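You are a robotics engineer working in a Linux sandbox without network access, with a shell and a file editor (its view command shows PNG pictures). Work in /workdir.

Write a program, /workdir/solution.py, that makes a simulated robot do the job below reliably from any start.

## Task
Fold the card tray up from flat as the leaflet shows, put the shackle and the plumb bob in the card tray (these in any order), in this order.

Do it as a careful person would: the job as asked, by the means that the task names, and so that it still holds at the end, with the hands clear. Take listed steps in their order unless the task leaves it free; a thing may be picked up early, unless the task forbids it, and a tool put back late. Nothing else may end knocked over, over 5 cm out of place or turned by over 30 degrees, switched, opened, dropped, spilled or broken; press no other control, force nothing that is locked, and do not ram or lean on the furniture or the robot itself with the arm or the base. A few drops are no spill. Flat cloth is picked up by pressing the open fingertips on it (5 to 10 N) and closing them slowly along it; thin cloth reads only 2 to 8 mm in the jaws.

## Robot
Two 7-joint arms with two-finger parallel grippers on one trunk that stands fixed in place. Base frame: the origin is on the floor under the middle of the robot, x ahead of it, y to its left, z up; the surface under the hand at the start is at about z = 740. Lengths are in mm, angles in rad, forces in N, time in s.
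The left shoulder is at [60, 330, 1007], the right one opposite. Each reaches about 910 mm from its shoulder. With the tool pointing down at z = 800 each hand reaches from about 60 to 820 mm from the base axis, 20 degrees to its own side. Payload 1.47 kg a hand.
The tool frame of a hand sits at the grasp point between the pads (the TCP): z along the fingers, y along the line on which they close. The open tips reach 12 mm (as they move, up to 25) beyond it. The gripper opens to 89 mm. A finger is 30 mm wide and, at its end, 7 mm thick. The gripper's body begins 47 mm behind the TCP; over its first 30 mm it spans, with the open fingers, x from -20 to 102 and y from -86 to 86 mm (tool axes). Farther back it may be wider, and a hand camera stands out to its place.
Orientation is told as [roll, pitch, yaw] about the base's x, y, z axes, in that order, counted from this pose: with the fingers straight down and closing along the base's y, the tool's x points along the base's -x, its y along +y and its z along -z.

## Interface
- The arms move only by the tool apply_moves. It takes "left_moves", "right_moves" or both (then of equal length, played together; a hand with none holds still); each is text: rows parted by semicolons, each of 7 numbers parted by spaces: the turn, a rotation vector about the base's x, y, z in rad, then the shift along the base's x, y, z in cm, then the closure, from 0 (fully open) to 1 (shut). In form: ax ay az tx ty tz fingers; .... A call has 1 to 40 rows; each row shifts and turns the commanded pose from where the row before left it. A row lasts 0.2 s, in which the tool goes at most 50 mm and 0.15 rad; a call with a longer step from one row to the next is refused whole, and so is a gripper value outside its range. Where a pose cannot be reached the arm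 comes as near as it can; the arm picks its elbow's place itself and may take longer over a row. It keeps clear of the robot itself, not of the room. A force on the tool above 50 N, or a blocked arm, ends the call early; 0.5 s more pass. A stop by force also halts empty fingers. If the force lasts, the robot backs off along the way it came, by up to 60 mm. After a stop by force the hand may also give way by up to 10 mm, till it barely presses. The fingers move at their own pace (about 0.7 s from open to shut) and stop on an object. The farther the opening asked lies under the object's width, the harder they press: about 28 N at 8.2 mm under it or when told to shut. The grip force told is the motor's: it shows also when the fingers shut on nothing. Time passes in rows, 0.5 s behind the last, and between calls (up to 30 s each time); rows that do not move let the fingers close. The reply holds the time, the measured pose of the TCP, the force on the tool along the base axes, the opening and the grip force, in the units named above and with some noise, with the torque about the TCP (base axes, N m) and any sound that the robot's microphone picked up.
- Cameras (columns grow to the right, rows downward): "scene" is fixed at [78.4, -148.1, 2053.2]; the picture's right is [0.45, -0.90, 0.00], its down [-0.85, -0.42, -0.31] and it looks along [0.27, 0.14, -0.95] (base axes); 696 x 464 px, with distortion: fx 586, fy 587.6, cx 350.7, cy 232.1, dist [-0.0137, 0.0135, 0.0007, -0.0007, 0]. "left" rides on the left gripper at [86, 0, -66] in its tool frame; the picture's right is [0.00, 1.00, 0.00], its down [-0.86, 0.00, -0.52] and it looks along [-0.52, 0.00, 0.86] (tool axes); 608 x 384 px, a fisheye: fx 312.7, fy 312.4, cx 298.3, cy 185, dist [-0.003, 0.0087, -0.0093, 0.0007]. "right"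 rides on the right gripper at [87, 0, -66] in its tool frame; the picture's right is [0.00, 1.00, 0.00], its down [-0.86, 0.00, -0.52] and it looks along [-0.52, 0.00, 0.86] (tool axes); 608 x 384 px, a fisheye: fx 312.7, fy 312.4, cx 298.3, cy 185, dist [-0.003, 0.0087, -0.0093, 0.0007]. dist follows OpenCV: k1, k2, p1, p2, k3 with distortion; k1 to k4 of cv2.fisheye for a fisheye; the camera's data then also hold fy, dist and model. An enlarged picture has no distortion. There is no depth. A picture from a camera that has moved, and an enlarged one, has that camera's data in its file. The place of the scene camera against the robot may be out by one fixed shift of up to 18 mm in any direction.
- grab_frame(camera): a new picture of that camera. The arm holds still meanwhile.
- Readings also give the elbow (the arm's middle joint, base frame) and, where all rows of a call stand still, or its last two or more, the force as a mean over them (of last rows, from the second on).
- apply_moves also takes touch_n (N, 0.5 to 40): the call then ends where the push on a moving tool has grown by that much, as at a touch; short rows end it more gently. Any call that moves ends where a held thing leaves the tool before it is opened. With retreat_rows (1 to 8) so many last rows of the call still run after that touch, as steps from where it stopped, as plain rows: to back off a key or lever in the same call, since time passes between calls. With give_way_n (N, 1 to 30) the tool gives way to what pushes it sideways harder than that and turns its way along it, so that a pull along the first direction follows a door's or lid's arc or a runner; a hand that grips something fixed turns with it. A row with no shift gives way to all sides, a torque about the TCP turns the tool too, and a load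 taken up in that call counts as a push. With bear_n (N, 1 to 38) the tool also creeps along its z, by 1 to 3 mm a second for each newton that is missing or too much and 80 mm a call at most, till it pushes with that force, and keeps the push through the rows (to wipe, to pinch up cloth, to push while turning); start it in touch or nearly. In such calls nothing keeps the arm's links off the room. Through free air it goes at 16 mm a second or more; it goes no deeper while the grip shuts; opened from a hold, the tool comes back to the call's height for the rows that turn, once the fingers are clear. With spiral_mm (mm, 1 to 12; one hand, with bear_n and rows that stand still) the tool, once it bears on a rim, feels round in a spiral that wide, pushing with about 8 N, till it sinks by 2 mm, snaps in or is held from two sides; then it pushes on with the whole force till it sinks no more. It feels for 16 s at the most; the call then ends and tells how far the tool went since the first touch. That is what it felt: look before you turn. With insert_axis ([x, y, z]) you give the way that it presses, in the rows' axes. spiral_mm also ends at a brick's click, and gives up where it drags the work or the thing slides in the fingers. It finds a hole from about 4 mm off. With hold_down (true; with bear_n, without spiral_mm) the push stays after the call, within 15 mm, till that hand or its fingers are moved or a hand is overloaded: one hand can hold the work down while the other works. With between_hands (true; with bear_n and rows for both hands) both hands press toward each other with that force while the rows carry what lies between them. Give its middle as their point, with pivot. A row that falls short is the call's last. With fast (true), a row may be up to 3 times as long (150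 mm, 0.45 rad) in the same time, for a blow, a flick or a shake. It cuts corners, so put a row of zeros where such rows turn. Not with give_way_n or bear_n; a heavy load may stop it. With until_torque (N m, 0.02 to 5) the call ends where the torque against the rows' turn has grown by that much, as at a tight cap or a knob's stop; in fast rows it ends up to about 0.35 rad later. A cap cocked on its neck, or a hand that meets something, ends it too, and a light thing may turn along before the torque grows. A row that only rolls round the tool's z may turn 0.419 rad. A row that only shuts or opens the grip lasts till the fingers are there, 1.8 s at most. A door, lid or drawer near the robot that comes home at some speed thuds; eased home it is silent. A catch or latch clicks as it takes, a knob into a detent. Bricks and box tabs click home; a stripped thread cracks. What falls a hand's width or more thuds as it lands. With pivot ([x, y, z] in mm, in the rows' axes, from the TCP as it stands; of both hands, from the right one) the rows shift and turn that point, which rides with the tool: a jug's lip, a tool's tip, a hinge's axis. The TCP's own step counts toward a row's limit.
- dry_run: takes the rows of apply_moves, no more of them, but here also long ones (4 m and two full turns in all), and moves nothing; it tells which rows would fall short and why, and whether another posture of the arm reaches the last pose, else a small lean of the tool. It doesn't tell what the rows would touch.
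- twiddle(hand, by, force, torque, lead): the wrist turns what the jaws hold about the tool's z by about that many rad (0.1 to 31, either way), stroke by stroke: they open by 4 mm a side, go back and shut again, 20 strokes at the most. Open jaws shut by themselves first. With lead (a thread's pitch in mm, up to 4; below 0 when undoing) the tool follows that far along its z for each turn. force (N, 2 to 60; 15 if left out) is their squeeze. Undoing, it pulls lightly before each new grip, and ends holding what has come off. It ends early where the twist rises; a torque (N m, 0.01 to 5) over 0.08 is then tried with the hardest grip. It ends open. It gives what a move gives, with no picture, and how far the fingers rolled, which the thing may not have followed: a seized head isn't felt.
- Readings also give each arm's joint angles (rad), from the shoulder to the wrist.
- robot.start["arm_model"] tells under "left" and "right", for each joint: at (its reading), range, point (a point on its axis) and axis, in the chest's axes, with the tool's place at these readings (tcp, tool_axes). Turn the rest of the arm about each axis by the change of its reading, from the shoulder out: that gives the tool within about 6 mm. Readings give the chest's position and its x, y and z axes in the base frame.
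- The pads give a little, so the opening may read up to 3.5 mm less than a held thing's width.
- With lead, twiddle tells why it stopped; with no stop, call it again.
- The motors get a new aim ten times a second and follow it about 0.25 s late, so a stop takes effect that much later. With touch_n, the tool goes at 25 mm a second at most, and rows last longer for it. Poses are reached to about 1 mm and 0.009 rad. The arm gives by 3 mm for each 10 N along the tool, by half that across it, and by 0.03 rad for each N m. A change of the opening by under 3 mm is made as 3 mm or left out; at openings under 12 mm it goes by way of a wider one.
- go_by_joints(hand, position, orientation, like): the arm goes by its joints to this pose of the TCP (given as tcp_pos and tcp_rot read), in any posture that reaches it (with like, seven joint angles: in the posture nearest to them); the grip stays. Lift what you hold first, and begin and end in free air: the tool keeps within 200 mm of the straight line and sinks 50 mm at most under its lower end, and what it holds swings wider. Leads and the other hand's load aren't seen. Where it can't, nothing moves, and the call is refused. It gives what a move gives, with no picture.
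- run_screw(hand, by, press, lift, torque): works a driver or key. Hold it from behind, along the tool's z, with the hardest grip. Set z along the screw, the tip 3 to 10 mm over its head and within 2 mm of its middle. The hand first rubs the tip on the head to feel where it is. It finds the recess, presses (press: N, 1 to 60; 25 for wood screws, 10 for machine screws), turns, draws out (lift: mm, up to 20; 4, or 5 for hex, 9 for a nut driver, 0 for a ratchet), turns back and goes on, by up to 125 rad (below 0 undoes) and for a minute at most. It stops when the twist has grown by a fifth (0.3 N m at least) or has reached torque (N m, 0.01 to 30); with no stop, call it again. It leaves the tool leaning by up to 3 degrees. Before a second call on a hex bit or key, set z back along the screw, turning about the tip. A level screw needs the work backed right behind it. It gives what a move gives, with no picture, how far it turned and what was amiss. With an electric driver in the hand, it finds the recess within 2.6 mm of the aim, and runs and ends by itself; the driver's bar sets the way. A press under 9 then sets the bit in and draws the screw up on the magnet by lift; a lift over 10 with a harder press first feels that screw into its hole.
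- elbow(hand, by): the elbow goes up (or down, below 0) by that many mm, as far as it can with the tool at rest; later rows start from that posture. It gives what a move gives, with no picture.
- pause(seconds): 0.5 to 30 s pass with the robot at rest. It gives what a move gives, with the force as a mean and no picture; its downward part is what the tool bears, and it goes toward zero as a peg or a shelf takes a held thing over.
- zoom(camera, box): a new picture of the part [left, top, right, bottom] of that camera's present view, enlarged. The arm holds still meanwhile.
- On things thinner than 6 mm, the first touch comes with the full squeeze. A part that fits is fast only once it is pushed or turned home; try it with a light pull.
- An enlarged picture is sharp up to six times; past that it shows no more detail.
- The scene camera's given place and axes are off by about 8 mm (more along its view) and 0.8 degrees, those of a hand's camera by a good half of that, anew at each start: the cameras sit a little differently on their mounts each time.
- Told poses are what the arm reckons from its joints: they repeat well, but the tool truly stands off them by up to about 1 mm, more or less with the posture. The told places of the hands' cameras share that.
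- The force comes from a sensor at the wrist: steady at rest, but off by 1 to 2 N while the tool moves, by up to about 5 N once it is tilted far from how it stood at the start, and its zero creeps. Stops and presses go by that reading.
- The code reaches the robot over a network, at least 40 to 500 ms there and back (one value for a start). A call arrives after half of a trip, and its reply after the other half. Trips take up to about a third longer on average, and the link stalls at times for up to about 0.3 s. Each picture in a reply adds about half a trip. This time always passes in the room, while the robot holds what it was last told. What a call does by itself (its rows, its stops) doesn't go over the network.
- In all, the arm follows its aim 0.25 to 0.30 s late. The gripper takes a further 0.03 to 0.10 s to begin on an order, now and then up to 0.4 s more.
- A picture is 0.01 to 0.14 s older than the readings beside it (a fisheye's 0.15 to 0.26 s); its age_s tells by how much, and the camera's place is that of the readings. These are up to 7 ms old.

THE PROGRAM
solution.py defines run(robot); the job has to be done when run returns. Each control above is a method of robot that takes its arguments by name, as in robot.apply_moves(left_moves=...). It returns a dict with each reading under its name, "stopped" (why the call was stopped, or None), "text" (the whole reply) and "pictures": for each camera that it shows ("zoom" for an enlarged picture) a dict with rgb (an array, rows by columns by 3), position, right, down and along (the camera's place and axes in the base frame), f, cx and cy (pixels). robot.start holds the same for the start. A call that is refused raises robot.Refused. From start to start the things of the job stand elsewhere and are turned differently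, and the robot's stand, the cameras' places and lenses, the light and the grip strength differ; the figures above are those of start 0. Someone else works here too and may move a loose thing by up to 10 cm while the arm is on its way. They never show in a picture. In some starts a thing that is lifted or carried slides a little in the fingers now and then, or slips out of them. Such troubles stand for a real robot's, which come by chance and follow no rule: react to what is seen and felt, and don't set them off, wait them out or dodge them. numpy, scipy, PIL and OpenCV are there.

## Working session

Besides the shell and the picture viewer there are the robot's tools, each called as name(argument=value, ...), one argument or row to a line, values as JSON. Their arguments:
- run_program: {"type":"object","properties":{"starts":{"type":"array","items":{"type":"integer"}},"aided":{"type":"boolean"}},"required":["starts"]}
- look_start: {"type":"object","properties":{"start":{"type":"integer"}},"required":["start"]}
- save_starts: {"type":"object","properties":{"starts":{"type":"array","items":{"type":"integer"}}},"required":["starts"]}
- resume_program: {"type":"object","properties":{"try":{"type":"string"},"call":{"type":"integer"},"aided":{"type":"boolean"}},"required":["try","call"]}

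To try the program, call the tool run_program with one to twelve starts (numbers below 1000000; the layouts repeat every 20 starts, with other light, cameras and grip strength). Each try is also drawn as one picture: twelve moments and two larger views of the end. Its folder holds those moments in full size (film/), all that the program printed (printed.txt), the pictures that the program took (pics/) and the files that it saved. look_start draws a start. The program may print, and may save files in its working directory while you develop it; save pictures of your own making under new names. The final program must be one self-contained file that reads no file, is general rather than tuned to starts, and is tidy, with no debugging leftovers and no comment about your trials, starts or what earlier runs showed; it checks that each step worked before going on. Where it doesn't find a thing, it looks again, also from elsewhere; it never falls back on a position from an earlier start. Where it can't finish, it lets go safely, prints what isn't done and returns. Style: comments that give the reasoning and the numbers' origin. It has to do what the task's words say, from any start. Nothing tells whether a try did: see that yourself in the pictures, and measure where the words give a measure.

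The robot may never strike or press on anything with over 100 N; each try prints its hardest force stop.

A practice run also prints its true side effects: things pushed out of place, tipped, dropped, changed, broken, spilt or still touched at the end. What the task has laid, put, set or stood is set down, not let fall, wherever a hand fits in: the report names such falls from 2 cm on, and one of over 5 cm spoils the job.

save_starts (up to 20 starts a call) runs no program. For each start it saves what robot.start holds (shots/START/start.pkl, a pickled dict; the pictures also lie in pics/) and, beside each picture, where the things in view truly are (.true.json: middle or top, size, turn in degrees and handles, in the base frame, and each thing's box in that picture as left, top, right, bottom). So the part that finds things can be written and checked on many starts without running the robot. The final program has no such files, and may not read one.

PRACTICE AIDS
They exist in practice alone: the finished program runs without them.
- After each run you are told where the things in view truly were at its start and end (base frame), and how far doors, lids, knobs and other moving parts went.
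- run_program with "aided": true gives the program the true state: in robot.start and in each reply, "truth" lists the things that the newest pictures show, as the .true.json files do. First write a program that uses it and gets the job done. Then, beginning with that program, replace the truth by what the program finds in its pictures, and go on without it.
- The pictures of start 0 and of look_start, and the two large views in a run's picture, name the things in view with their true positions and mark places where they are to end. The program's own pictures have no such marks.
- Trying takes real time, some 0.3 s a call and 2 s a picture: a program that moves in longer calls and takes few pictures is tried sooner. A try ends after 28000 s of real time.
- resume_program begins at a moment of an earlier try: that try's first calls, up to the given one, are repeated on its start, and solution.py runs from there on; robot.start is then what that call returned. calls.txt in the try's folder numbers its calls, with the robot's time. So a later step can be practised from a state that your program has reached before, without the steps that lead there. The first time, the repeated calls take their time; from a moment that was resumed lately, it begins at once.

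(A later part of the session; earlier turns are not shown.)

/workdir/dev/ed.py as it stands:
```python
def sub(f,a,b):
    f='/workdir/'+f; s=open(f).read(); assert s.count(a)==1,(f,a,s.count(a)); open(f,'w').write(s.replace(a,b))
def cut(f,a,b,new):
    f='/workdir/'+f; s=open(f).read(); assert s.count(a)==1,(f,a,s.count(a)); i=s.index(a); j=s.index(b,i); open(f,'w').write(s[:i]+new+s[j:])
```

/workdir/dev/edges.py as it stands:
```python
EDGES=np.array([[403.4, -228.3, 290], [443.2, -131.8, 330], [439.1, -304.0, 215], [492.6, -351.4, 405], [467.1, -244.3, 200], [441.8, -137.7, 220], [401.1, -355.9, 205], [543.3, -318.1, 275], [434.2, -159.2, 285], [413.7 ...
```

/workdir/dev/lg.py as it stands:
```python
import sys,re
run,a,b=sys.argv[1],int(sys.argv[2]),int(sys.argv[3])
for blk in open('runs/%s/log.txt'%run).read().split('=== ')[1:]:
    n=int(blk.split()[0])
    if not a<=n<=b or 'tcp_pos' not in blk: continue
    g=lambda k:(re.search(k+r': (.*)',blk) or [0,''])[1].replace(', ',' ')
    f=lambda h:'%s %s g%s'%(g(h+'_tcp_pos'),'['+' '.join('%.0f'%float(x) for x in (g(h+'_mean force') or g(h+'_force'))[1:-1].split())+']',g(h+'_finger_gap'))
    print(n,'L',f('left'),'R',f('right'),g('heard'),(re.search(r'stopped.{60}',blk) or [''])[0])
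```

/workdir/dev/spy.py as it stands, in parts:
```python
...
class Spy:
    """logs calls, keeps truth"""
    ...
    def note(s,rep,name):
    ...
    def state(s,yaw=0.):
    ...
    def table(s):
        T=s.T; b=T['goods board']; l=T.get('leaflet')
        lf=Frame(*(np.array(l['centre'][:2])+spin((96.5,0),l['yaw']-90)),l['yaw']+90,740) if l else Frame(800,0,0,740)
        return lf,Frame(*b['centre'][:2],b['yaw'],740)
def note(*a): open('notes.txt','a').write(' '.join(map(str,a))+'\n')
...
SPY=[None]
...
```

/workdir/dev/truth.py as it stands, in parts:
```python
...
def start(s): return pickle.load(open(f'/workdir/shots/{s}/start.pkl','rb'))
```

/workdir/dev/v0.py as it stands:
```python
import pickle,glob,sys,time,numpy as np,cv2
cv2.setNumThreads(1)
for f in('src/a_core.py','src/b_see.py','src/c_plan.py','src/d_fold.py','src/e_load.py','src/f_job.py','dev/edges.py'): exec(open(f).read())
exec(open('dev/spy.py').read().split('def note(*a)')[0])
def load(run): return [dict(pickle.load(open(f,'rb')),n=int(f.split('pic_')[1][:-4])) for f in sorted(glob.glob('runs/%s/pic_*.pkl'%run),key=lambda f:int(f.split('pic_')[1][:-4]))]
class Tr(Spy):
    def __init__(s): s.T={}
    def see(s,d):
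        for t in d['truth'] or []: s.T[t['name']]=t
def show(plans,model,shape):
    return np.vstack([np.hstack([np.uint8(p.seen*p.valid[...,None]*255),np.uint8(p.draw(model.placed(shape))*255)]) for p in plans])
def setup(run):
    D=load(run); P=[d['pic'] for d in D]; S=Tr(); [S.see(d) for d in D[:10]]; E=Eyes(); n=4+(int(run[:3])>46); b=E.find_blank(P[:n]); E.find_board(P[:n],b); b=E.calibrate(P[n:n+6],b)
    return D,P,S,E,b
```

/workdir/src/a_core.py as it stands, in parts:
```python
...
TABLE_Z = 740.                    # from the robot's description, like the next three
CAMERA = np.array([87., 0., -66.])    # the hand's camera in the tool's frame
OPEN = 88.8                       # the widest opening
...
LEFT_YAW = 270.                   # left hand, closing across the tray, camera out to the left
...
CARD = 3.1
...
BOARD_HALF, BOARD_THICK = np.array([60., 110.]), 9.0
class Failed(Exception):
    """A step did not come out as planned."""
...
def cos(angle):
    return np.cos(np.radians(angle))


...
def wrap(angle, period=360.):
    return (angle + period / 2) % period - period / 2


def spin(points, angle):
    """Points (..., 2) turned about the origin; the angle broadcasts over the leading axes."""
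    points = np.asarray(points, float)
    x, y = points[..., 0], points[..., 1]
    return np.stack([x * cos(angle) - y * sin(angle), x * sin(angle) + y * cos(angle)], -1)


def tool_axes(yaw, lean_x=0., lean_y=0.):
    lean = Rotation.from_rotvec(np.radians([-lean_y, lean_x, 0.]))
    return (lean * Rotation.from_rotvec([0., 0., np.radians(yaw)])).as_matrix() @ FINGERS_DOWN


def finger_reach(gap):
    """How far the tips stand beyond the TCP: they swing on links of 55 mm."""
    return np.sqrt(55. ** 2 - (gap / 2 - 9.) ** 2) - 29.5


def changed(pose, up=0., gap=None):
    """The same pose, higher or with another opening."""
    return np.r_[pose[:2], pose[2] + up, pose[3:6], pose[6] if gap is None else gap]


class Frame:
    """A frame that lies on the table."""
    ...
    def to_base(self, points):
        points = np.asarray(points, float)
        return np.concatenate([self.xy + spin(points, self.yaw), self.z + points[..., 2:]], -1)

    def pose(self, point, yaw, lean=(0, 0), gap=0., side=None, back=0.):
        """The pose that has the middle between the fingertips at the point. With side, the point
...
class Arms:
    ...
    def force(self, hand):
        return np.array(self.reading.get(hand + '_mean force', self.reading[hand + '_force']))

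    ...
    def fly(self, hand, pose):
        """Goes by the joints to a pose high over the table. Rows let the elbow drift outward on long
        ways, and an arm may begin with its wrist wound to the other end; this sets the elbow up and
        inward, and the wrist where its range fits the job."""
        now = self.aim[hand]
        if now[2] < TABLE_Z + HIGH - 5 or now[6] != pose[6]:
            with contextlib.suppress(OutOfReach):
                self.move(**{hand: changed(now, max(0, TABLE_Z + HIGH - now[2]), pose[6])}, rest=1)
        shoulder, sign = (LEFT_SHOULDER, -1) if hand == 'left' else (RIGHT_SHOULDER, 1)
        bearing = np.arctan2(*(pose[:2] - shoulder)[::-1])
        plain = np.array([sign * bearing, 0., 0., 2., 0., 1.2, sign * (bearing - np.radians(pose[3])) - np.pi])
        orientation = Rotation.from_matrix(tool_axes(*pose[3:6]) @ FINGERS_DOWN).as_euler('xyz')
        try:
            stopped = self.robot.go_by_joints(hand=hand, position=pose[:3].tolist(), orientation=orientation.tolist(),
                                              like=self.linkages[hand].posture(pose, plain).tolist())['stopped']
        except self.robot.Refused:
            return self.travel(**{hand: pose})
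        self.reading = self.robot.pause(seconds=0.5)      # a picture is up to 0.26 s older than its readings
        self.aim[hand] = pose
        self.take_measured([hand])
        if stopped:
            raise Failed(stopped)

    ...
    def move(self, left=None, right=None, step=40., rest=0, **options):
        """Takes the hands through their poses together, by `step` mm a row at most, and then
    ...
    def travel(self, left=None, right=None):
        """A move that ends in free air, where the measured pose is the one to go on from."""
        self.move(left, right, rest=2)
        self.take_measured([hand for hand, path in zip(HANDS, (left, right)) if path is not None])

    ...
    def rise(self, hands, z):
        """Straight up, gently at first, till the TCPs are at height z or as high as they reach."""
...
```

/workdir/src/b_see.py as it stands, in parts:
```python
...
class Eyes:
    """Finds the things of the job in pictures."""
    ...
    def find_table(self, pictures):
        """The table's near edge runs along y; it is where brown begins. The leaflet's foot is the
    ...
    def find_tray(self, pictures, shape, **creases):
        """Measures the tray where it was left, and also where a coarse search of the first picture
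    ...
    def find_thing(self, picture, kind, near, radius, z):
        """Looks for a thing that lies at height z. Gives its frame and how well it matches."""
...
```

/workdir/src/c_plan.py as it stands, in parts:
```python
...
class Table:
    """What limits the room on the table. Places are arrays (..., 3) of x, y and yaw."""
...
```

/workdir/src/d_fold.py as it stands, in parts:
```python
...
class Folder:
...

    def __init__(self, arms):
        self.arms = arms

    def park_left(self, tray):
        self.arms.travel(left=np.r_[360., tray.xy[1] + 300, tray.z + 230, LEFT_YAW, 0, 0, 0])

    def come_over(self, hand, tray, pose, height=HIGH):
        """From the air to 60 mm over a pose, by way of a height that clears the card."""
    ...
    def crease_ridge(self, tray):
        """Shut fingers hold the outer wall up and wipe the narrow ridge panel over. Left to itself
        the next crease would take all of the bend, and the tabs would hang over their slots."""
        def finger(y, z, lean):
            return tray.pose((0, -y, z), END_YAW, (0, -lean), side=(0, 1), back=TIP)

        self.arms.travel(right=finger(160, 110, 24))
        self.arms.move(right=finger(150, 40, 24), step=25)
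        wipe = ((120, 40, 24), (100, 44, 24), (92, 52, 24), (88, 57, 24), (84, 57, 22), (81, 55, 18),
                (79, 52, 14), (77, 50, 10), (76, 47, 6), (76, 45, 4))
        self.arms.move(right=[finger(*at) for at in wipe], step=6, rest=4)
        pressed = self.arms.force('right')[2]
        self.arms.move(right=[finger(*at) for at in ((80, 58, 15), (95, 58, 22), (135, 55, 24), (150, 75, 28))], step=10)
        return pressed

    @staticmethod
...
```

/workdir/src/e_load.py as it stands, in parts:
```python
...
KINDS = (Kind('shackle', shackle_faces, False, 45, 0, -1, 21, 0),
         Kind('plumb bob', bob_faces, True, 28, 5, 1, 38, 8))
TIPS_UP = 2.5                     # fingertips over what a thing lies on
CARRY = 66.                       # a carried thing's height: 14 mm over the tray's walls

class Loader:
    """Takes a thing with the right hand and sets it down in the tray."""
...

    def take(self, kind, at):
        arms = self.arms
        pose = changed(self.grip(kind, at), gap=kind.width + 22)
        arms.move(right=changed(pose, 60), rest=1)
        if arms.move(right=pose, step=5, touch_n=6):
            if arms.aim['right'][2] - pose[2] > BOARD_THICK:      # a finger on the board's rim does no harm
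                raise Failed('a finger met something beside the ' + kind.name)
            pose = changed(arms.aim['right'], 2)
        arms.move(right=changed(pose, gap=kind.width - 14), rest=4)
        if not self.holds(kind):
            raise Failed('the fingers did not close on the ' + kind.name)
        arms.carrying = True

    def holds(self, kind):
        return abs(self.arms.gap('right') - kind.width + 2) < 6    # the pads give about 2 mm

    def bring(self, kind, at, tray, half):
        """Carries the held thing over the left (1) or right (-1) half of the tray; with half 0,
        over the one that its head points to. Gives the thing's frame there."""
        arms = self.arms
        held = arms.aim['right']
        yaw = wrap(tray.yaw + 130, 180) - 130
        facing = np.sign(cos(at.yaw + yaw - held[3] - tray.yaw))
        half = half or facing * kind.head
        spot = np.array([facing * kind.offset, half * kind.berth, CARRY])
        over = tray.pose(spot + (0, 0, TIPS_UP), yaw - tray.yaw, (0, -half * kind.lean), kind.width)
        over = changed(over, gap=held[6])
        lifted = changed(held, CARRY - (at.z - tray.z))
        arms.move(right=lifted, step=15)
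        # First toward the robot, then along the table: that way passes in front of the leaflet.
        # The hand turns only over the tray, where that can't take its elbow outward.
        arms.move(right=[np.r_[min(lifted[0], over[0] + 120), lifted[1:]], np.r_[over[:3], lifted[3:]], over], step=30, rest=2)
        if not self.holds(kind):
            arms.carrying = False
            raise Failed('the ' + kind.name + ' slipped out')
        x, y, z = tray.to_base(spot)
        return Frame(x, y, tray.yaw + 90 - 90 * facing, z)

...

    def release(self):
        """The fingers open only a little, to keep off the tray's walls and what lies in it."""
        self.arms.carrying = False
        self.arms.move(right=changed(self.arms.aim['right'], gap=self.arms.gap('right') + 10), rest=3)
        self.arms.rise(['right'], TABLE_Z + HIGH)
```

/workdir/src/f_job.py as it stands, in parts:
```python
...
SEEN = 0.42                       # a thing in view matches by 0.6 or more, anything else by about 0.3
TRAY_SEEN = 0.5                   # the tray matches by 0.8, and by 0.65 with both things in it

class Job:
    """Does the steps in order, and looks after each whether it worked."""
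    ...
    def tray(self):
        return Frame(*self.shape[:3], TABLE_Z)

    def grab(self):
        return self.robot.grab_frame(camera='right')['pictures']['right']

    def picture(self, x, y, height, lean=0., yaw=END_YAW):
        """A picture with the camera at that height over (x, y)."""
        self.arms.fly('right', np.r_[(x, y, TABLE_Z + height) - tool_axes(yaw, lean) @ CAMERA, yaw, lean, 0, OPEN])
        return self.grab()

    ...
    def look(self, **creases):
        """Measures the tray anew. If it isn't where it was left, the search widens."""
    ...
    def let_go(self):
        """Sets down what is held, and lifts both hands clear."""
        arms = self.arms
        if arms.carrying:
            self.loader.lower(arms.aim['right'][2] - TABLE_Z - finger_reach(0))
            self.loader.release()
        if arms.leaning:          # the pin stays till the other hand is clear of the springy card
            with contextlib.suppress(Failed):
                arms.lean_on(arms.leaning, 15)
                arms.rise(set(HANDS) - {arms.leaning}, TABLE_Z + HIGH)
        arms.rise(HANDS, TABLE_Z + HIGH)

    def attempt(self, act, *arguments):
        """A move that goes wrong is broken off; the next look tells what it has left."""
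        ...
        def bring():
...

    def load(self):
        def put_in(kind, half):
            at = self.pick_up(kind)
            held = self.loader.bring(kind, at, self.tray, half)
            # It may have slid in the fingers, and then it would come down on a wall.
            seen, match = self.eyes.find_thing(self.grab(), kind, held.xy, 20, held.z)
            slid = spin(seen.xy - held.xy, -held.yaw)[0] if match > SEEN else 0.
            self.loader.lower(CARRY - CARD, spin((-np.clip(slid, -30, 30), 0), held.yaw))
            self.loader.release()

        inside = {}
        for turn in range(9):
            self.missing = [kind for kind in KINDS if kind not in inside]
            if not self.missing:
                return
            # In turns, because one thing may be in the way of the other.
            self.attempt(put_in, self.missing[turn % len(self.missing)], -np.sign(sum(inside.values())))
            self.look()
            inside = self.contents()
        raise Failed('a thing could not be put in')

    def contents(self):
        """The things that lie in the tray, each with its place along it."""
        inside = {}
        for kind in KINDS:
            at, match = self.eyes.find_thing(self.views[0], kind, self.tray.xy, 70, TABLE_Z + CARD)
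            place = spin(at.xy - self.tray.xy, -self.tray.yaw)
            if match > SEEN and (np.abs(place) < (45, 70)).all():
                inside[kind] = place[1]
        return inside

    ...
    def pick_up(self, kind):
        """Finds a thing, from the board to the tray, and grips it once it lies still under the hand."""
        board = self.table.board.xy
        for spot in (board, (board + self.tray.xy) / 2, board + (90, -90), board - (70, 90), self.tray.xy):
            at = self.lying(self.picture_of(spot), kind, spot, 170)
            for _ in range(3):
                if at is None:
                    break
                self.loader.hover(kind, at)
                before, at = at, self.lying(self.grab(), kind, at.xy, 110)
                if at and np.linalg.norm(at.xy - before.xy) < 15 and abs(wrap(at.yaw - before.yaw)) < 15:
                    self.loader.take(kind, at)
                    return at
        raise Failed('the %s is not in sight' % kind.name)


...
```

```bash
cd /workdir; cp -r src dev/src_056; cat > /tmp/e.py <<'E'
exec(open('dev/ed.py').read())
f='src/e_load.py'
sub(f,'''    def __init__(self, arms):
        self.arms = arms

    @staticmethod
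    def grip''','''    def __init__(self, arms):
        self.arms = arms
        self.taken = None         # the pose in which the held thing was gripped
        self.twist = 0.           # and its yaw, counted from the hand's

    @staticmethod
    def grip''')
sub(f,'''        arms.carrying = True

''','''        arms.carrying, self.taken, self.twist = True, arms.aim['right'], at.yaw - pose[3]
        arms.move(right=changed(self.taken, CARRY - (at.z - TABLE_Z)), step=15)

''')
cut(f,'    def bring(self','    def release(self','''    def bring(self, kind, tray, half):
        """Carries the held thing over the left (1) or right (-1) half of the tray; with half 0,
        over the one that its head points to. Gives the thing's frame there."""
        arms = self.arms
        now = arms.aim['right']
        yaw = wrap(tray.yaw + 130, 180) - 130
        facing = np.sign(cos(self.twist + yaw - tray.yaw))
        half = half or facing * kind.head
        spot = np.array([facing * kind.offset, half * kind.berth, CARRY])
        over = changed(tray.pose(spot + (0, 0, TIPS_UP), yaw - tray.yaw, (0, -half * kind.lean), kind.width), gap=now[6])
        # First toward the robot, then along the table: that way passes in front of the leaflet.
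        # The hand turns only over the tray, where that can't take its elbow outward.
        arms.move(right=[np.r_[min(now[0], over[0] + 120), now[1:]], np.r_[over[:3], now[3:]], over], step=30, rest=2)
        if not self.holds(kind):
            arms.carrying = False
            raise Failed('the %s slipped out' % kind.name)
        x, y, z = tray.to_base(spot)
        return Frame(x, y, tray.yaw + 90 - 90 * facing, z)

    def lower(self, depth):
        """Lowers the held thing till it touches. Gives how much higher than expected that is."""
        over = self.arms.aim['right']
        self.arms.move(right=changed(over, -6 - depth), step=4, touch_n=3)
        return self.arms.aim['right'][2] - (over[2] - depth)

    def set_down(self, shift):
        """Shifts the thing that hangs over the tray, and lets go of it only on the tray's floor."""
        self.arms.move(right=self.arms.aim['right'] + np.r_[shift, np.zeros(5)], step=10)
        if self.lower(CARRY - CARD) > 15:         # the other thing is 22 mm high, a wall 49
            raise Failed("something is in the way over the tray's floor")
        self.release()

    def put_back(self):
        """Sets the held thing down where it was taken from, which is known to be free."""
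        over = changed(self.taken, CARRY)
        self.arms.rise(['right'], over[2])
        now = self.arms.aim['right']
        self.arms.move(right=[np.r_[now[:3], over[3:]], np.r_[min(now[0], over[0]), over[1:]], over], step=30, rest=2)
        self.lower(CARRY)
        self.release()

''')
f='src/f_job.py'
sub(f,'''TRAY_SEEN = 0.5                   # the tray matches by 0.8, and by 0.65 with both things in it''',
'''TRAY_SEEN = 0.35                  # the tray matches by 0.8, loaded by 0.6, and bare table by 0''')
sub(f,'''        self.arms.fly('right', np.r_[(x, y, TABLE_Z + height) - tool_axes(yaw, lean) @ CAMERA, yaw, lean, 0, OPEN])
''','''        gap = self.arms.aim['right'][6] if self.arms.carrying else OPEN
        self.arms.fly('right', np.r_[(x, y, TABLE_Z + height) - tool_axes(yaw, lean) @ CAMERA, yaw, lean, 0, gap])
''')
sub(f,'''            self.loader.lower(arms.aim['right'][2] - TABLE_Z - finger_reach(0))
            self.loader.release()
''','''            self.loader.put_back()
''')
cut(f,'    def load(self):','    def contents(self)','''    def load(self):
        inside = {}
        for turn in range(8):
            # In turns, because one thing may be in the way of the other.
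            self.attempt(self.put_in, self.missing[turn % len(self.missing)], -np.sign(sum(inside.values())))
            self.look()
            inside = self.contents()
            self.missing = [kind for kind in KINDS if kind not in inside]
            if not self.missing:
                return
        raise Failed('a thing could not be put in')

    def put_in(self, kind, half):
        """One picture from over the tray tells whether that is still there, and whether the thing
        has slid in the fingers; either way it would come down on a wall."""
        self.pick_up(kind)
        for _ in range(3):
            held = self.loader.bring(kind, self.tray, half)
            picture = self.grab()
            shape, match = self.eyes.find_tray([picture], self.shape)
            if match > TRAY_SEEN and (np.abs(shape - self.shape)[:3] < 7).all():
                seen, match = self.eyes.find_thing(picture, kind, held.xy, 20, held.z)
                slid = spin(seen.xy - held.xy, -held.yaw)[0] if match > SEEN else 0.
                return self.loader.set_down(spin((-np.clip(slid, -30, 30), 0), held.yaw))
            self.look()
        raise Failed('the tray is not under the hand')

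''')
sub(f,'''                    self.loader.take(kind, at)
                    return at
''','''                    return self.loader.take(kind, at)
''')
f='src/d_fold.py'
sub(f,'''        pressed = self.arms.force('right')[2]
''','')
sub(f,'''        return pressed
''','')
E
python3 /tmp/e.py; cat dev/ed.py; sed -i "s/^_wrap(Loader,'lower'.*/_wrap(Loader,'lower',lambda l,r,t,d: note('   lower %.1f gap %.1f'%(r,l.arms.gap('right'))))/" dev/spy.py; grep -n "def load" -A32 src/f_job.py
```

```text
def sub(f,a,b):
    f='/workdir/'+f; s=open(f).read(); assert s.count(a)==1,(f,a,s.count(a)); open(f,'w').write(s.replace(a,b))
def cut(f,a,b,new):
    f='/workdir/'+f; s=open(f).read(); assert s.count(a)==1,(f,a,s.count(a)); i=s.index(a); j=s.index(b,i); open(f,'w').write(s[:i]+new+s[j:])
196:    def load(self):
197-        inside = {}
198-        for turn in range(8):
199-            # In turns, because one thing may be in the way of the other.
200-            self.attempt(self.put_in, self.missing[turn % len(self.missing)], -np.sign(sum(inside.values())))
201-            self.look()
202-            inside = self.contents()
203-            self.missing = [kind for kind in KINDS if kind not in inside]
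204-            if not self.missing:
205-                return
206-        raise Failed('a thing could not be put in')
207-
208-    def put_in(self, kind, half):
209-        """One picture from over the tray tells whether that is still there, and whether the thing
210-        has slid in the fingers; either way it would come down on a wall."""
211-        self.pick_up(kind)
212-        for _ in range(3):
213-            held = self.loader.bring(kind, self.tray, half)
214-            picture = self.grab()
215-            shape, match = self.eyes.find_tray([picture], self.shape)
216-            if match > TRAY_SEEN and (np.abs(shape - self.shape)[:3] < 7).all():
217-                seen, match = self.eyes.find_thing(picture, kind, held.xy, 20, held.z)
218-                slid = spin(seen.xy - held.xy, -held.yaw)[0] if match > SEEN else 0.
219-                return self.loader.set_down(spin((-np.clip(slid, -30, 30), 0), held.yaw))
220-            self.look()
221-        raise Failed('the tray is not under the hand')
222-
223-    def contents(self):
224-        """The things that lie in the tray, each with its place along it."""
225-        inside = {}
226-        for kind in KINDS:
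227-            at, match = self.eyes.find_thing(self.views[0], kind, self.tray.xy, 70, TABLE_Z + CARD)
228-            place = spin(at.xy - self.tray.xy, -self.tray.yaw)
```

```bash
cd /workdir; cat > /tmp/e.py <<'E'
exec(open('dev/ed.py').read())
f='src/f_job.py'
cut(f,'    def put_in(self','    def contents(self)','''    def put_in(self, kind, half):
        """A picture from over the tray tells whether that is still there, and whether the thing has
        slid in the fingers; either way it would come down on a wall."""
        self.pick_up(kind)
        held, picture = self.loader.bring(kind, self.tray, half), self.grab()
        shape, match = self.eyes.find_tray([picture], self.shape)
        if match < TRAY_SEEN or (np.abs(shape - self.shape)[:3] > 7).any():
            self.look()
            held, picture = self.loader.bring(kind, self.tray, half), self.grab()
        seen, match = self.eyes.find_thing(picture, kind, held.xy, 20, held.z)
        slid = spin(seen.xy - held.xy, -held.yaw)[0] if match > SEEN else 0.
        self.loader.set_down(spin((-np.clip(slid, -30, 30), 0), held.yaw))

''')
E
python3 /tmp/e.py; ls shots | tr '\n' ' '; ls runs/056_start148 | grep -v pic_; cat > dev/mkstate.py <<'E'
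# usage: mkstate.py run call  -> dev/state.py, which rebuilds a Job at that moment
exec(open('dev/v0.py').read())
import base64
run=sys.argv[1]; D,P,S,E,b=setup(run); T=E.find_table(P[:9])
st=pickle.load(open('shots/%s/start.pkl'%run.split('start')[1],'rb'))
blob=dict(start={k:st[k] for k in('arm_model','chest axes','chest position')},mount=E.mount.tolist(),card=E.card.tolist(),contrast=float(E.contrast),board=[*map(float,E.board.xy),E.board.yaw],edge=float(T.edge),lf=[*map(float,T.leaflet.xy),T.leaflet.yaw])
open('dev/state.py','w').write('\nimport pickle,base64\nBLOB=pickle.loads(base64.b64decode(%r))\n'%base64.b64encode(pickle.dumps(blob))+'''
def revive(robot,shape):
    S=SPY[0]=Spy(robot); S.start=dict(robot.start,**BLOB['start']); j=Job(S); E=j.eyes
    E.mount,E.card,E.contrast,E.board=np.array(BLOB['mount']),np.array(BLOB['card']),BLOB['contrast'],Frame(*BLOB['board'],TABLE_Z)
    j.table=Table(BLOB['edge'],Frame(*BLOB['lf'],TABLE_Z),E.board); j.shape=np.array(shape,float)
    A=j.arms; A.aim['left'][3]=wrap(A.aim['left'][3]-270)+270; A.aim['right'][3]=wrap(A.aim['right'][3]+150)-150; A.aim['left'][6]=0
    return j
''')
E
sed -n 370,380p runs/056_start148/calls.txt
```

```text
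0 1 10 11 12 13 14 15 16 17 18 19 2 3 4 5 6 7 8 9 calls.txt
film
film.png
log.txt
notes.txt
pics
printed.txt
solution.py
370 709.0 s apply_moves
371 710.7 s apply_moves
372 712.2 s go_by_joints
373 713.3 s pause
374 713.5 s grab_frame
375 715.0 s go_by_joints
376 716.1 s pause
377 716.2 s grab_frame
378 720.0 s go_by_joints
379 721.1 s pause
380 721.2 s grab_frame
```

save_starts(
  starts=[148],
)

```text
shots/148: start.pkl, pics/000_scene.true.json, pics/000_right.true.json, pics/000_left.true.json
```

```bash
cd /workdir; python3 dev/mkstate.py 056_start148; cat > dev/r3.py <<'E'
def run(robot):
    j=revive(robot,[441,151,4,89,89,88,88,88,88,89,91,88,89,91,88]); j.folded=True
    count=collections.Counter()
    take,find,bring=Loader.take,Eyes.find_tray,Loader.bring
    def take2(l,kind,at):
        count[kind.name]+=1; n=count[kind.name]; note('TAKE',kind.name,n)
        if kind is KINDS[0] and n==1: at=Frame(at.xy[0]+45,at.xy[1]-50,at.yaw,at.z)     # moved after the last picture
        take(l,kind,at)
        if kind is KINDS[0] and n==2: j.shape[:3]+=(-45,70,12)                          # tray moved
        if kind is KINDS[1] and n==1: j.shape[1]-=52; count['blind']=1                    # tray moved after the last picture
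    def find2(e,p,s,**k):
        if count['blind']: count['blind']=0; return s,1.
        return find(e,p,s,**k)
    Loader.take,Eyes.find_tray=take2,find2
    j.load(); note('end',SPY[0].n); print(open('notes.txt').read())
E
./mkd dev/state.py dev/r3.py
```

```text
(no output)
```

resume_program(
  try="056_start148",
  call=376,
)

```text
start 148: the program ran to its end; ended at 905 s after 117 calls; force stops 1, the hardest at 50 N; side effects: none; picture: runs/059_start148/film.png
truly, at the start (base frame, mm): card tray middle [447.0, 186.0, 741.0], turned 109.0 degrees; shackle middle [417.0, -259.0, 759.0], turned 132.0 degrees; card tray inside top [444.0, 185.0, 743.0], turned 109.0 degrees; plumb bob middle [498.0, -186.0, 761.0], turned -148.0 degrees; goods board middle [457.0, -222.0, 744.0], turned 132.0 degrees; card tray left inner wall middle [503.0, 29.0, 741.0], turned to -0.0 degrees (shut 90.0, open 0.0); card tray left back ear middle [409.0, 57.0, 741.0], turned to 0.0 degrees (shut 90.0, open 0.0); card tray left wall top middle [494.0, 54.0, 741.0], turned to -0.0 degrees (shut 90.0, open 0.0); card tray left outer wall middle [485.0, 80.0, 741.0], turned to 0.0 degrees (shut 90.0, open 0.0); card tray back wall middle [371.0, 159.0, 741.0], turned to -0.0 degrees (shut 90.0, open 0.0); card tray right outer wall middle [410.0, 292.0, 741.0], turned to 0.0 degrees (shut 90.0, open 0.0); card tray front wall middle [523.0, 213.0, 741.0], turned to -0.0 degrees (shut 90.0, open 0.0); card tray right back ear middle [336.0, 263.0, 741.0], turned to -0.0 degrees (shut 90.0, open 0.0); card tray right wall top middle [401.0, 318.0, 741.0], turned to -0.0 degrees (shut 90.0, open 0.0); card tray right front ear middle [486.0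, 316.0, 741.0], turned to -0.0 degrees (shut 90.0, open 0.0); card tray left front ear middle [558.0, 109.0, 741.0], turned to -0.0 degrees (shut 90.0, open 0.0)
truly, at the end (base frame, mm): card tray middle [441.0, 149.0, 741.0], turned -86.0 degrees; shackle middle [444.0, 176.0, 752.0], turned 94.0 degrees; card tray inside top [445.0, 149.0, 743.0], turned -86.0 degrees; plumb bob middle [449.0, 113.0, 755.0], turned -176.0 degrees; card tray right wall top middle [446.0, 64.0, 789.0], turned to 92.4 degrees (shut 90.0, open 0.0); card tray right back ear middle [479.0, 66.0, 764.0], turned to 89.5 degrees (shut 90.0, open 0.0); card tray right outer wall middle [447.0, 60.0, 766.0], turned to 89.4 degrees (shut 90.0, open 0.0); card tray right inner wall middle [446.0, 68.0, 766.0], turned to 86.7 degrees (shut 90.0, open 0.0); card tray right front ear middle [414.0, 62.0, 764.0], turned to 89.5 degrees (shut 90.0, open 0.0); card tray back wall middle [498.0, 152.0, 766.0], turned to 89.4 degrees (shut 90.0, open 0.0); card tray front wall middle [384.0, 145.0, 766.0], turned to 89.4 degrees (shut 90.0, open 0.0); card tray left wall top middle [435.0, 234.0, 789.0], turned to 90.7 degrees (shut 90.0, open 0.0); card tray left inner wall middle [436.0, 230.0, 766.0], turned to 88.4 degrees (shut 90.0, open 0.0); card tray left back ear middle [468.0, 236.0, 764.0], turned to 89.5 degrees (shut 90.0, open 0.0); card tray left outer wall middle [435.0, 237.0, 766.0], turned to 89.4 degrees (shut 90.0, open 0.0); card tray left front ear middle [403.0, 232.0, 764.0], turned to 89.5 degrees (shut 90.0, open 0.0)
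truly, parts that move: card tray left inner wall turns from 90 (shut) to 0 (open) degrees: -0 at the start, -0 to 110 on the way, 88.4 at the end; card tray left back ear turns from 90 (shut) to 0 (open) degrees: 0 at the start, -77.6 to 159.7 on the way, 89.5 at the end; card tray left wall top turns from 90 (shut) to 0 (open) degrees: -0 at the start, -0 to 98.3 on the way, 90.7 at the end; card tray left outer wall turns from 90 (shut) to 0 (open) degrees: 0 at the start, -0.1 to 91.4 on the way, 89.4 at the end; card tray back wall turns from 90 (shut) to 0 (open) degrees: -0 at the start, -0 to 160.1 on the way, 89.4 at the end; card tray right outer wall turns from 90 (shut) to 0 (open) degrees: 0 at the start, -0.1 to 90.8 on the way, 89.4 at the end; card tray front wall turns from 90 (shut) to 0 (open) degrees: -0 at the start, -0 to 159.8 on the way, 89.4 at the end; card tray right back ear turns from 90 (shut) to 0 (open) degrees: -0 at the start, -77.6 to 156.3 on the way, 89.5 at the end
Broken off: the fingers did not close on the shackle
Broken off: something is in the way over the tray's floor
   3 shackle r170 z749 419,-263,222 q0.86
   7 shackle r110 z749 418,-264,222 q0.89
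TAKE shackle 1
19 look @441,151,4 W89,89 E88,88 F89,91,88 
   19 shackle r70 z743 460,214,41 q0.00
   19 plumb bob r70 z743 468,230,321 q0.00
   22 plumb bob r170 z749 493,-188,212 q0.74
   26 plumb bob r110 z749 491,-189,212 q0.79
TAKE plumb bob 1
   32 plumb bob r20 z806 435,61,183 q0.79
   lower 48.8 gap 27.6
   lower 0.2 gap 27.6
54 look @441,151,4 W89,89 E88,88 F89,91,88 
   54 shackle r70 z743 498,215,47 q0.00
   54 plumb bob r70 z743 493,228,319 q0.00
   57 shackle r170 z749 418,-263,222 q0.87
   61 shackle r110 z749 418,-264,222 q0.90
TAKE shackle 2
   m1 447,132,11 q0.57 1s
80 look @442,151,4 W89,89 E88,88 F89,91,88 
   82 shackle r20 z806 440,172,184 q0.82
   lower 0.2 gap 42.8
93 look @440,151,4 W89,89 E88,88 F89,91,88 
   93 shackle r70 z743 443,173,184 q0.87
   93 plumb bob r70 z743 460,192,14 q0.00
   96 plumb bob r170 z749 492,-188,212 q0.74
   100 plumb bob r110 z749 490,-189,212 q0.80
TAKE plumb bob 2
   m1 442,150,5 q0.60 1s
   106 plumb bob r20 z806 436,114,183 q0.74
   lower 0.7 gap 27.6
117 look @440,150,4 W89,89 E88,88 F89,91,88 
   117 shackle r70 z743 443,173,184 q0.87
   117 plumb bob r70 z743 441,114,183 q0.87
end 117
```

```bash
cd /workdir; cat > dev/r3.py <<'E'
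def run(robot):
    j=revive(robot,[441,151,4,89,89,88,88,88,88,89,91,88,89,91,88]); j.folded=True
    count=collections.Counter()
    bring=Loader.bring
    def bring2(l,kind,tray,half):
        count[kind.name]+=1; n=count[kind.name]; note('BRING',kind.name,n); A=l.arms
        if n==1:
            p=A.aim['right'].copy(); p[1]=-70 if kind is KINDS[0] else 10; p[0]=440 if kind is KINDS[0] else 470
            A.move(right=p,step=30); A.carrying=False; A.move(right=changed(p,gap=75),rest=3); A.move(right=p,rest=3); A.carrying=True
        return bring(l,kind,tray,half)
    Loader.bring=bring2
    try: j.load()
    except Failed as e: print('FAILED',e)
    note('end',SPY[0].n); print(open('notes.txt').read())
E
./mkd dev/state.py dev/r3.py
```

```text
(no output)
```

resume_program(
  try="056_start148",
  call=376,
)

```text
start 148: the program ran to its end; ended at 871 s after 93 calls; force stops 0; side effects: tr shackle was dropped, not set down; shackle was let fall 5 cm into its place; picture: runs/060_start148/film.png
truly, at the start (base frame, mm): card tray middle [447.0, 186.0, 741.0], turned 109.0 degrees; shackle middle [417.0, -259.0, 759.0], turned 132.0 degrees; card tray inside top [444.0, 185.0, 743.0], turned 109.0 degrees; plumb bob middle [498.0, -186.0, 761.0], turned -148.0 degrees; goods board middle [457.0, -222.0, 744.0], turned 132.0 degrees; card tray left inner wall middle [503.0, 29.0, 741.0], turned to -0.0 degrees (shut 90.0, open 0.0); card tray left back ear middle [409.0, 57.0, 741.0], turned to 0.0 degrees (shut 90.0, open 0.0); card tray left wall top middle [494.0, 54.0, 741.0], turned to -0.0 degrees (shut 90.0, open 0.0); card tray left outer wall middle [485.0, 80.0, 741.0], turned to 0.0 degrees (shut 90.0, open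 0.0); card tray back wall middle [371.0, 159.0, 741.0], turned to -0.0 degrees (shut 90.0, open 0.0); card tray right outer wall middle [410.0, 292.0, 741.0], turned to 0.0 degrees (shut 90.0, open 0.0); card tray front wall middle [523.0, 213.0, 741.0], turned to -0.0 degrees (shut 90.0, open 0.0); card tray right back ear middle [336.0, 263.0, 741.0], turned to -0.0 degrees (shut 90.0, open 0.0); card tray right wall top middle [401.0, 318.0, 741.0], turned to -0.0 degrees (shut 90.0, open 0.0); card tray right front ear middle [486.0, 316.0, 741.0], turned to -0.0 degrees (shut 90.0, open 0.0); card tray left front ear middle [558.0, 109.0, 741.0], turned to -0.0 degrees (shut 90.0, open 0.0)
truly, at the end (base frame, mm): card tray middle [441.0, 159.0, 741.0], turned -88.0 degrees; shackle middle [452.0, 142.0, 752.0], turned 69.0 degrees; card tray inside top [445.0, 159.0, 743.0], turned -88.0 degrees; plumb bob middle [446.0, 198.0, 755.0], turned -179.0 degrees; card tray right wall top middle [444.0, 74.0, 789.0], turned to 92.4 degrees (shut 90.0, open 0.0); card tray right outer wall middle [444.0, 70.0, 766.0], turned to 89.4 degrees (shut 90.0, open 0.0); card tray right inner wall middle [444.0, 78.0, 766.0], turned to 86.7 degrees (shut 90.0, open 0.0); card tray back wall middle [498.0, 161.0, 766.0], turned to 89.4 degrees (shut 90.0, open 0.0); card tray front wall middle [384.0, 157.0, 766.0], turned to 89.4 degrees (shut 90.0, open 0.0); card tray left wall top middle [438.0, 244.0, 789.0], turned to 90.7 degrees (shut 90.0, open 0.0); card tray left inner wall middle [439.0, 240.0, 766.0], turned to 88.4 degrees (shut 90.0, open 0.0); card tray left outer wall middle [438.0, 247.0, 766.0], turned to 89.4 degrees (shut 90.0, open 0.0); leaflet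 middle [731.0, 170.0, 873.0], turned -70.0 degrees; goods board middle [456.0, -211.0, 744.0], turned 132.0 degrees
truly, parts that move: card tray left inner wall turns from 90 (shut) to 0 (open) degrees: -0 at the start, -0 to 88.4 on the way, 88.4 at the end; card tray left back ear turns from 90 (shut) to 0 (open) degrees: 0 at the start, 0 to 89.5 on the way, 89.5 at the end; card tray left wall top turns from 90 (shut) to 0 (open) degrees: -0 at the start, -0 to 90.7 on the way, 90.7 at the end; card tray left outer wall turns from 90 (shut) to 0 (open) degrees: 0 at the start, 0 to 89.4 on the way, 89.4 at the end; card tray back wall turns from 90 (shut) to 0 (open) degrees: -0 at the start, -0 to 89.4 on the way, 89.4 at the end; card tray right outer wall turns from 90 (shut) to 0 (open) degrees: 0 at the start, 0 to 89.4 on the way, 89.4 at the end; card tray front wall turns from 90 (shut) to 0 (open) degrees: -0 at the start, -0 to 89.4 on the way, 89.4 at the end; card tray right back ear turns from 90 (shut) to 0 (open) degrees: -0 at the start, -0 to 89.5 on the way, 89.5 at the end
Broken off: the shackle slipped out
Broken off: the plumb bob slipped out
Broken off: stopped in row 9 (right hand): the held thing left the tool; the commanded pose is now the measured one
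   3 shackle r170 z749 419,-264,222 q0.86
   7 shackle r110 z749 418,-263,222 q0.89
BRING shackle 1
24 look @441,150,4 W89,89 E88,88 F89,91,88 
   24 shackle r70 z743 372,183,47 q0.00
   24 plumb bob r70 z743 484,70,320 q0.00
   27 plumb bob r170 z749 493,-188,212 q0.75
   31 plumb bob r110 z749 490,-190,212 q0.80
BRING plumb bob 1
48 look @441,151,4 W89,89 E88,88 F89,91,88 
   48 shackle r70 z743 472,216,312 q0.00
   48 plumb bob r70 z743 471,230,321 q0.00
   51 shackle r170 z749 486,-94,195 q0.57
   51 shackle r20 z740 487,-90,196 q0.63
   55 shackle r110 z749 488,-93,194 q0.60
   55 shackle r20 z740 483,-94,194 q0.71
BRING shackle 2
69 look @441,161,2 W89,89 E88,88 F89,91,88 
   69 shackle r70 z743 448,139,159 q0.87
   69 plumb bob r70 z743 469,128,241 q0.00
   72 plumb bob r170 z749 469,-38,189 q0.81
   72 plumb bob r20 z740 469,-32,189 q0.79
   76 plumb bob r110 z749 473,-33,188 q0.82
   76 plumb bob r20 z740 466,-34,187 q0.89
BRING plumb bob 2
   m1 443,159,0 q0.57 1s
   82 plumb bob r20 z806 432,199,181 q0.70
   lower 0.5 gap 27.6
   m2 441,161,2 q0.66 1s
93 look @441,161,2 W89,89 E88,88 F89,91,88 
   93 shackle r70 z743 449,139,159 q0.88
   93 plumb bob r70 z743 438,199,182 q0.89
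end 93
```

```bash
cd /workdir; python3 dev/lg.py 060_start148 52 64; python3 - <<'E'
import pickle,numpy as np,cv2
from PIL import Image
P=[pickle.load(open('runs/060_start148/pic_%03d.pkl'%n,'rb'))['pic']['rgb'] for n in (51,55,69,76)]
Image.fromarray(np.vstack([np.hstack(P[:2]),np.hstack(P[2:])])).save('v/a.png')
E
```

```text
52 L [360.1 450.6 970.0] [1 -0 -0] g0.0 R [487.3 -90.7 901.2] [-0 -1 -0] g88.8  
53 L [360.1 450.6 970.0] [1 -0 -0] g0.0 R [487.3 -90.7 901.2] [-0 -0 -0] g88.8  
54 L [360.2 450.4 970.0] [1 -0 -0] g0.0 R [486.0 -90.9 841.8] [-0 -0 -0] g88.8  
56 L [360.2 450.4 970.0] [1 0 -0] g0.0 R [483.7 -93.4 826.2] [-0 -0 -0] g66.8  
57 L [360.1 450.4 970.1] [0 0 -0] g0.0 R [483.1 -93.2 768.4] [-1 -0 1] g67.2  stopped in row 12 (right hand): the force on the tool changed by as
58 L [360.1 450.5 970.0] [1 -0 -0] g0.0 R [484.2 -91.7 773.0] [-1 1 4] g42.0  
59 L [360.2 450.4 970.0] [0 -0 -0] g0.0 R [483.2 -93.9 836.2] [0 -1 -2] g42.0  
60 L [360.1 450.5 970.1] [1 -0 -1] g0.0 R [449.3 112.6 832.5] [-0 -0 -0] g30.4  stopped in row 9 (right hand): the held thing left the tool; the co
61 L [360.1 450.5 985.9] [1 -0 -0] g0.0 R [448.9 112.8 890.6] [-0 -1 -0] g30.4  
62 L [360.3 450.4 969.8] [1 -0 -1] g0.0 R [448.9 112.7 890.4] [-0 -0 -0] g30.4  
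63 L [360.4 450.4 970.0] [1 -0 -1] g0.0 R [449.0 112.7 890.4] [-0 -0 -0] g88.8  
64 L [360.2 450.4 970.0] [1 0 -1] g0.0 R [389.9 150.3 969.3] [-0 -1 -0] g88.8  
```

View /workdir/v/a.png

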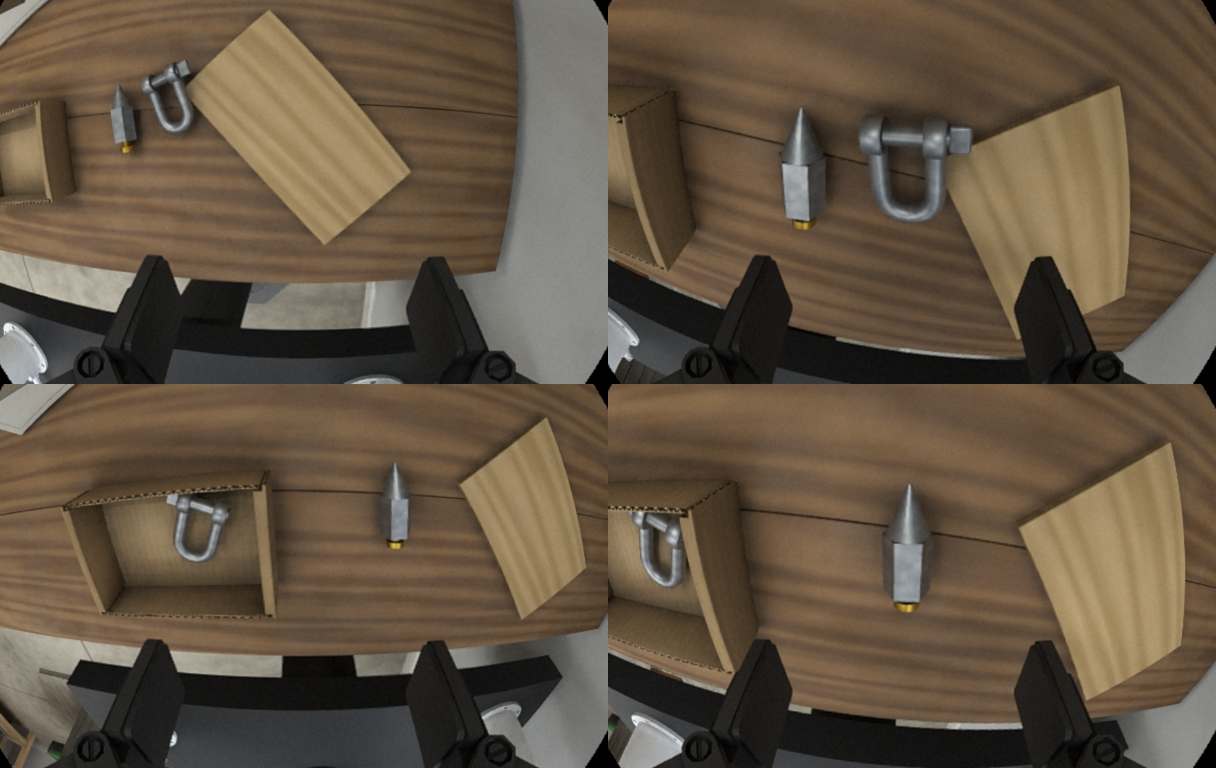

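```bash
cd /workdir; cat > /tmp/e.py <<'E'
exec(open('dev/ed.py').read())
f='src/e_load.py'
cut(f,'    def take(self','    def holds(self','''    def take(self, kind, at, board):
        arms = self.arms
        pose = changed(self.grip(kind, at), gap=kind.width + 22)
        arms.move(right=changed(pose, 60), rest=1)
        if arms.move(right=pose, step=5, touch_n=6):
            if arms.aim['right'][2] - pose[2] < BOARD_THICK:
                self.drag(kind, at.xy - board.xy)
            raise Failed('a finger met something beside the ' + kind.name)
        arms.move(right=changed(pose, gap=kind.width - 14), rest=4)       # the hardest grip
        if not self.holds(kind):
            raise Failed('the fingers did not close on the ' + kind.name)
        arms.carrying, self.taken, self.twist = True, arms.aim['right'], at.yaw - pose[3]
        arms.move(right=changed(self.taken, CARRY - (at.z - TABLE_Z)), step=15)

    def drag(self, kind, way):
        """With a finger on the board's rim the grip is too high to carry a thing by. It does to
        draw it 35 mm clear. The tips come 4 mm lower as they shut."""
        pose = changed(self.arms.aim['right'], 4, kind.width - 14)
        self.arms.move(right=pose, rest=4)
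        self.arms.move(right=pose + np.r_[35 * way / np.linalg.norm(way), np.zeros(5)], step=8, rest=1)
        self.release()

''')
sub(f,'''CARRY = 66.                       # a carried thing's height: 14 mm over the tray's walls''',
'''CARRY = 85.                       # a carried thing clears the walls by 33 mm, enough if it tilts in the grip''')
f='src/f_job.py'
sub(f,"self.loader.take(kind, at)","self.loader.take(kind, at, self.table.board)")
E
python3 /tmp/e.py; ./mkd dev/state.py dev/r3.py
```

```text
(no output)
```

resume_program(
  try="060_start148",
  call=1,
)

```text
start 148: the program ran to its end; ended at 49 s after 22 calls; force stops 0; side effects: tr shackle was dropped, not set down; shackle was let fall 8 cm into its place; picture: runs/061_start148/film.png
truly, at the start (base frame, mm): card tray middle [447.0, 186.0, 741.0], turned 109.0 degrees; shackle middle [417.0, -259.0, 759.0], turned 132.0 degrees; card tray inside top [444.0, 185.0, 743.0], turned 109.0 degrees; plumb bob middle [498.0, -186.0, 761.0], turned -148.0 degrees; goods board middle [457.0, -222.0, 744.0], turned 132.0 degrees; card tray left inner wall middle [503.0, 29.0, 741.0], turned to -0.0 degrees (shut 90.0, open 0.0); card tray left back ear middle [409.0, 57.0, 741.0], turned to 0.0 degrees (shut 90.0, open 0.0); card tray left wall top middle [494.0, 54.0, 741.0], turned to -0.0 degrees (shut 90.0, open 0.0); card tray left outer wall middle [485.0, 80.0, 741.0], turned to 0.0 degrees (shut 90.0, open 0.0); card tray back wall middle [371.0, 159.0, 741.0], turned to -0.0 degrees (shut 90.0, open 0.0); card tray right outer wall middle [410.0, 292.0, 741.0], turned to 0.0 degrees (shut 90.0, open 0.0); card tray front wall middle [523.0, 213.0,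 741.0], turned to -0.0 degrees (shut 90.0, open 0.0); card tray right back ear middle [336.0, 263.0, 741.0], turned to -0.0 degrees (shut 90.0, open 0.0); card tray right wall top middle [401.0, 318.0, 741.0], turned to -0.0 degrees (shut 90.0, open 0.0); card tray right front ear middle [486.0, 316.0, 741.0], turned to -0.0 degrees (shut 90.0, open 0.0); card tray left front ear middle [558.0, 109.0, 741.0], turned to -0.0 degrees (shut 90.0, open 0.0)
truly, at the end (base frame, mm): card tray middle [447.0, 187.0, 742.0], turned 109.0 degrees; shackle middle [456.0, -14.0, 748.0], turned 34.0 degrees; card tray inside top [444.0, 185.0, 743.0], turned 109.0 degrees; plumb bob middle [498.0, -186.0, 761.0], turned -148.0 degrees; goods board middle [457.0, -222.0, 744.0], turned 132.0 degrees; card tray right inner wall middle [392.0, 344.0, 742.0], turned to 0.0 degrees (shut 90.0, open 0.0); card tray right wall top middle [401.0, 318.0, 742.0], turned to -0.0 degrees (shut 90.0, open 0.0); card tray right outer wall middle [410.0, 293.0, 742.0], turned to 0.0 degrees (shut 90.0, open 0.0); card tray right back ear middle [336.0, 263.0, 742.0], turned to 0.0 degrees (shut 90.0, open 0.0); card tray right front ear middle [486.0, 316.0, 742.0], turned to 0.0 degrees (shut 90.0, open 0.0); card tray back wall middle [371.0, 160.0, 742.0], turned to 0.0 degrees (shut 90.0, open 0.0); card tray front wall middle [523.0, 214.0, 742.0], turned to -0.0 degrees (shut 90.0, open 0.0); card tray left inner wall middle [503.0, 29.0, 741.0], turned to 0.0 degrees (shut 90.0, open 0.0); card tray left back ear middle [409.0, 57.0, 742.0], turned to 0.0 degrees (shut 90.0, open 0.0); card tray left wall top middle [494.0, 55.0, 741.0], turned to -0.0 degrees (shut 90.0, open 0.0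); card tray left outer wall middle [485.0, 81.0, 742.0], turned to 0.0 degrees (shut 90.0, open 0.0)
truly, parts that move: card tray left inner wall turns from 90 (shut) to 0 (open) degrees: -0 at the start, -0 to -0 on the way, 0 at the end; card tray left back ear turns from 90 (shut) to 0 (open) degrees: 0 at the start, 0 to 0 on the way, 0 at the end; card tray left wall top turns from 90 (shut) to 0 (open) degrees: -0 at the start, -0 to -0 on the way, -0 at the end; card tray left outer wall turns from 90 (shut) to 0 (open) degrees: 0 at the start, 0 to 0 on the way, 0 at the end; card tray back wall turns from 90 (shut) to 0 (open) degrees: -0 at the start, -0 to -0 on the way, 0 at the end; card tray right outer wall turns from 90 (shut) to 0 (open) degrees: 0 at the start, 0 to 0 on the way, 0 at the end; card tray front wall turns from 90 (shut) to 0 (open) degrees: -0 at the start, -0 to -0 on the way, -0 at the end; card tray right back ear turns from 90 (shut) to 0 (open) degrees: -0 at the start, -0 to -0 on the way, 0 at the end
Broken off: right hand out of reach, approached as far as the arm can: row 8 (row 8: the arm would meet the other arm; short by 16.0 mm and 0.0 rad)
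FAILED left hand out of reach, approached as far as the arm can: row 10 (row 10: joint 2, 7 at its end (1 is at the shoulder); short by 7.0 mm and 0.035 rad)
   3 shackle r170 z749 419,-263,222 q0.86
   7 shackle r110 z749 418,-264,222 q0.89
BRING shackle 1
   lower -1.1 gap 31.2
end 22
```

```bash
cd /workdir; cat > /tmp/e.py <<'E'
exec(open('dev/ed.py').read())
sub('src/d_fold.py','''        self.arms.travel(left=np.r_[360., tray.xy[1] + 300, tray.z + 230, LEFT_YAW, 0, 0, 0])
''','''        with contextlib.suppress(OutOfReach):
            self.arms.travel(left=np.r_[360., tray.xy[1] + 300, tray.z + 230, LEFT_YAW, 0, 0, 0])
''')
E
python3 /tmp/e.py; cat > dev/r3.py <<'E'
def run(robot):
    j=revive(robot,[441,151,4,89,89,88,88,88,88,89,91,88,89,91,88]); j.folded=True
    count=collections.Counter()
    bring=Loader.bring
    def bring2(l,kind,tray,half):
        count[kind.name]+=1; n=count[kind.name]; note('BRING',kind.name,n); A=l.arms
        if n==1:   # set it down right beside the board
            B=j.table.board
            if kind is KINDS[0]: xy=B.to_base((60+22.5+6,20,0))[:2]; yaw=B.yaw-90
            else: xy=B.to_base((-10,-110-14-7,0))[:2]; yaw=B.yaw
            p=A.aim['right'].copy(); p[:2]=xy; p[3]=wrap(yaw+130,180)-130
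            A.move(right=p,step=30,rest=2); l.lower(CARRY); l.release(); raise Failed('test')
        return bring(l,kind,tray,half)
    Loader.bring=bring2
    try: j.load()
    except Failed as e: print('FAILED',e)
    note('end',SPY[0].n); print(open('notes.txt').read())
E
./mkd dev/state.py dev/r3.py
```

```text
(no output)
```

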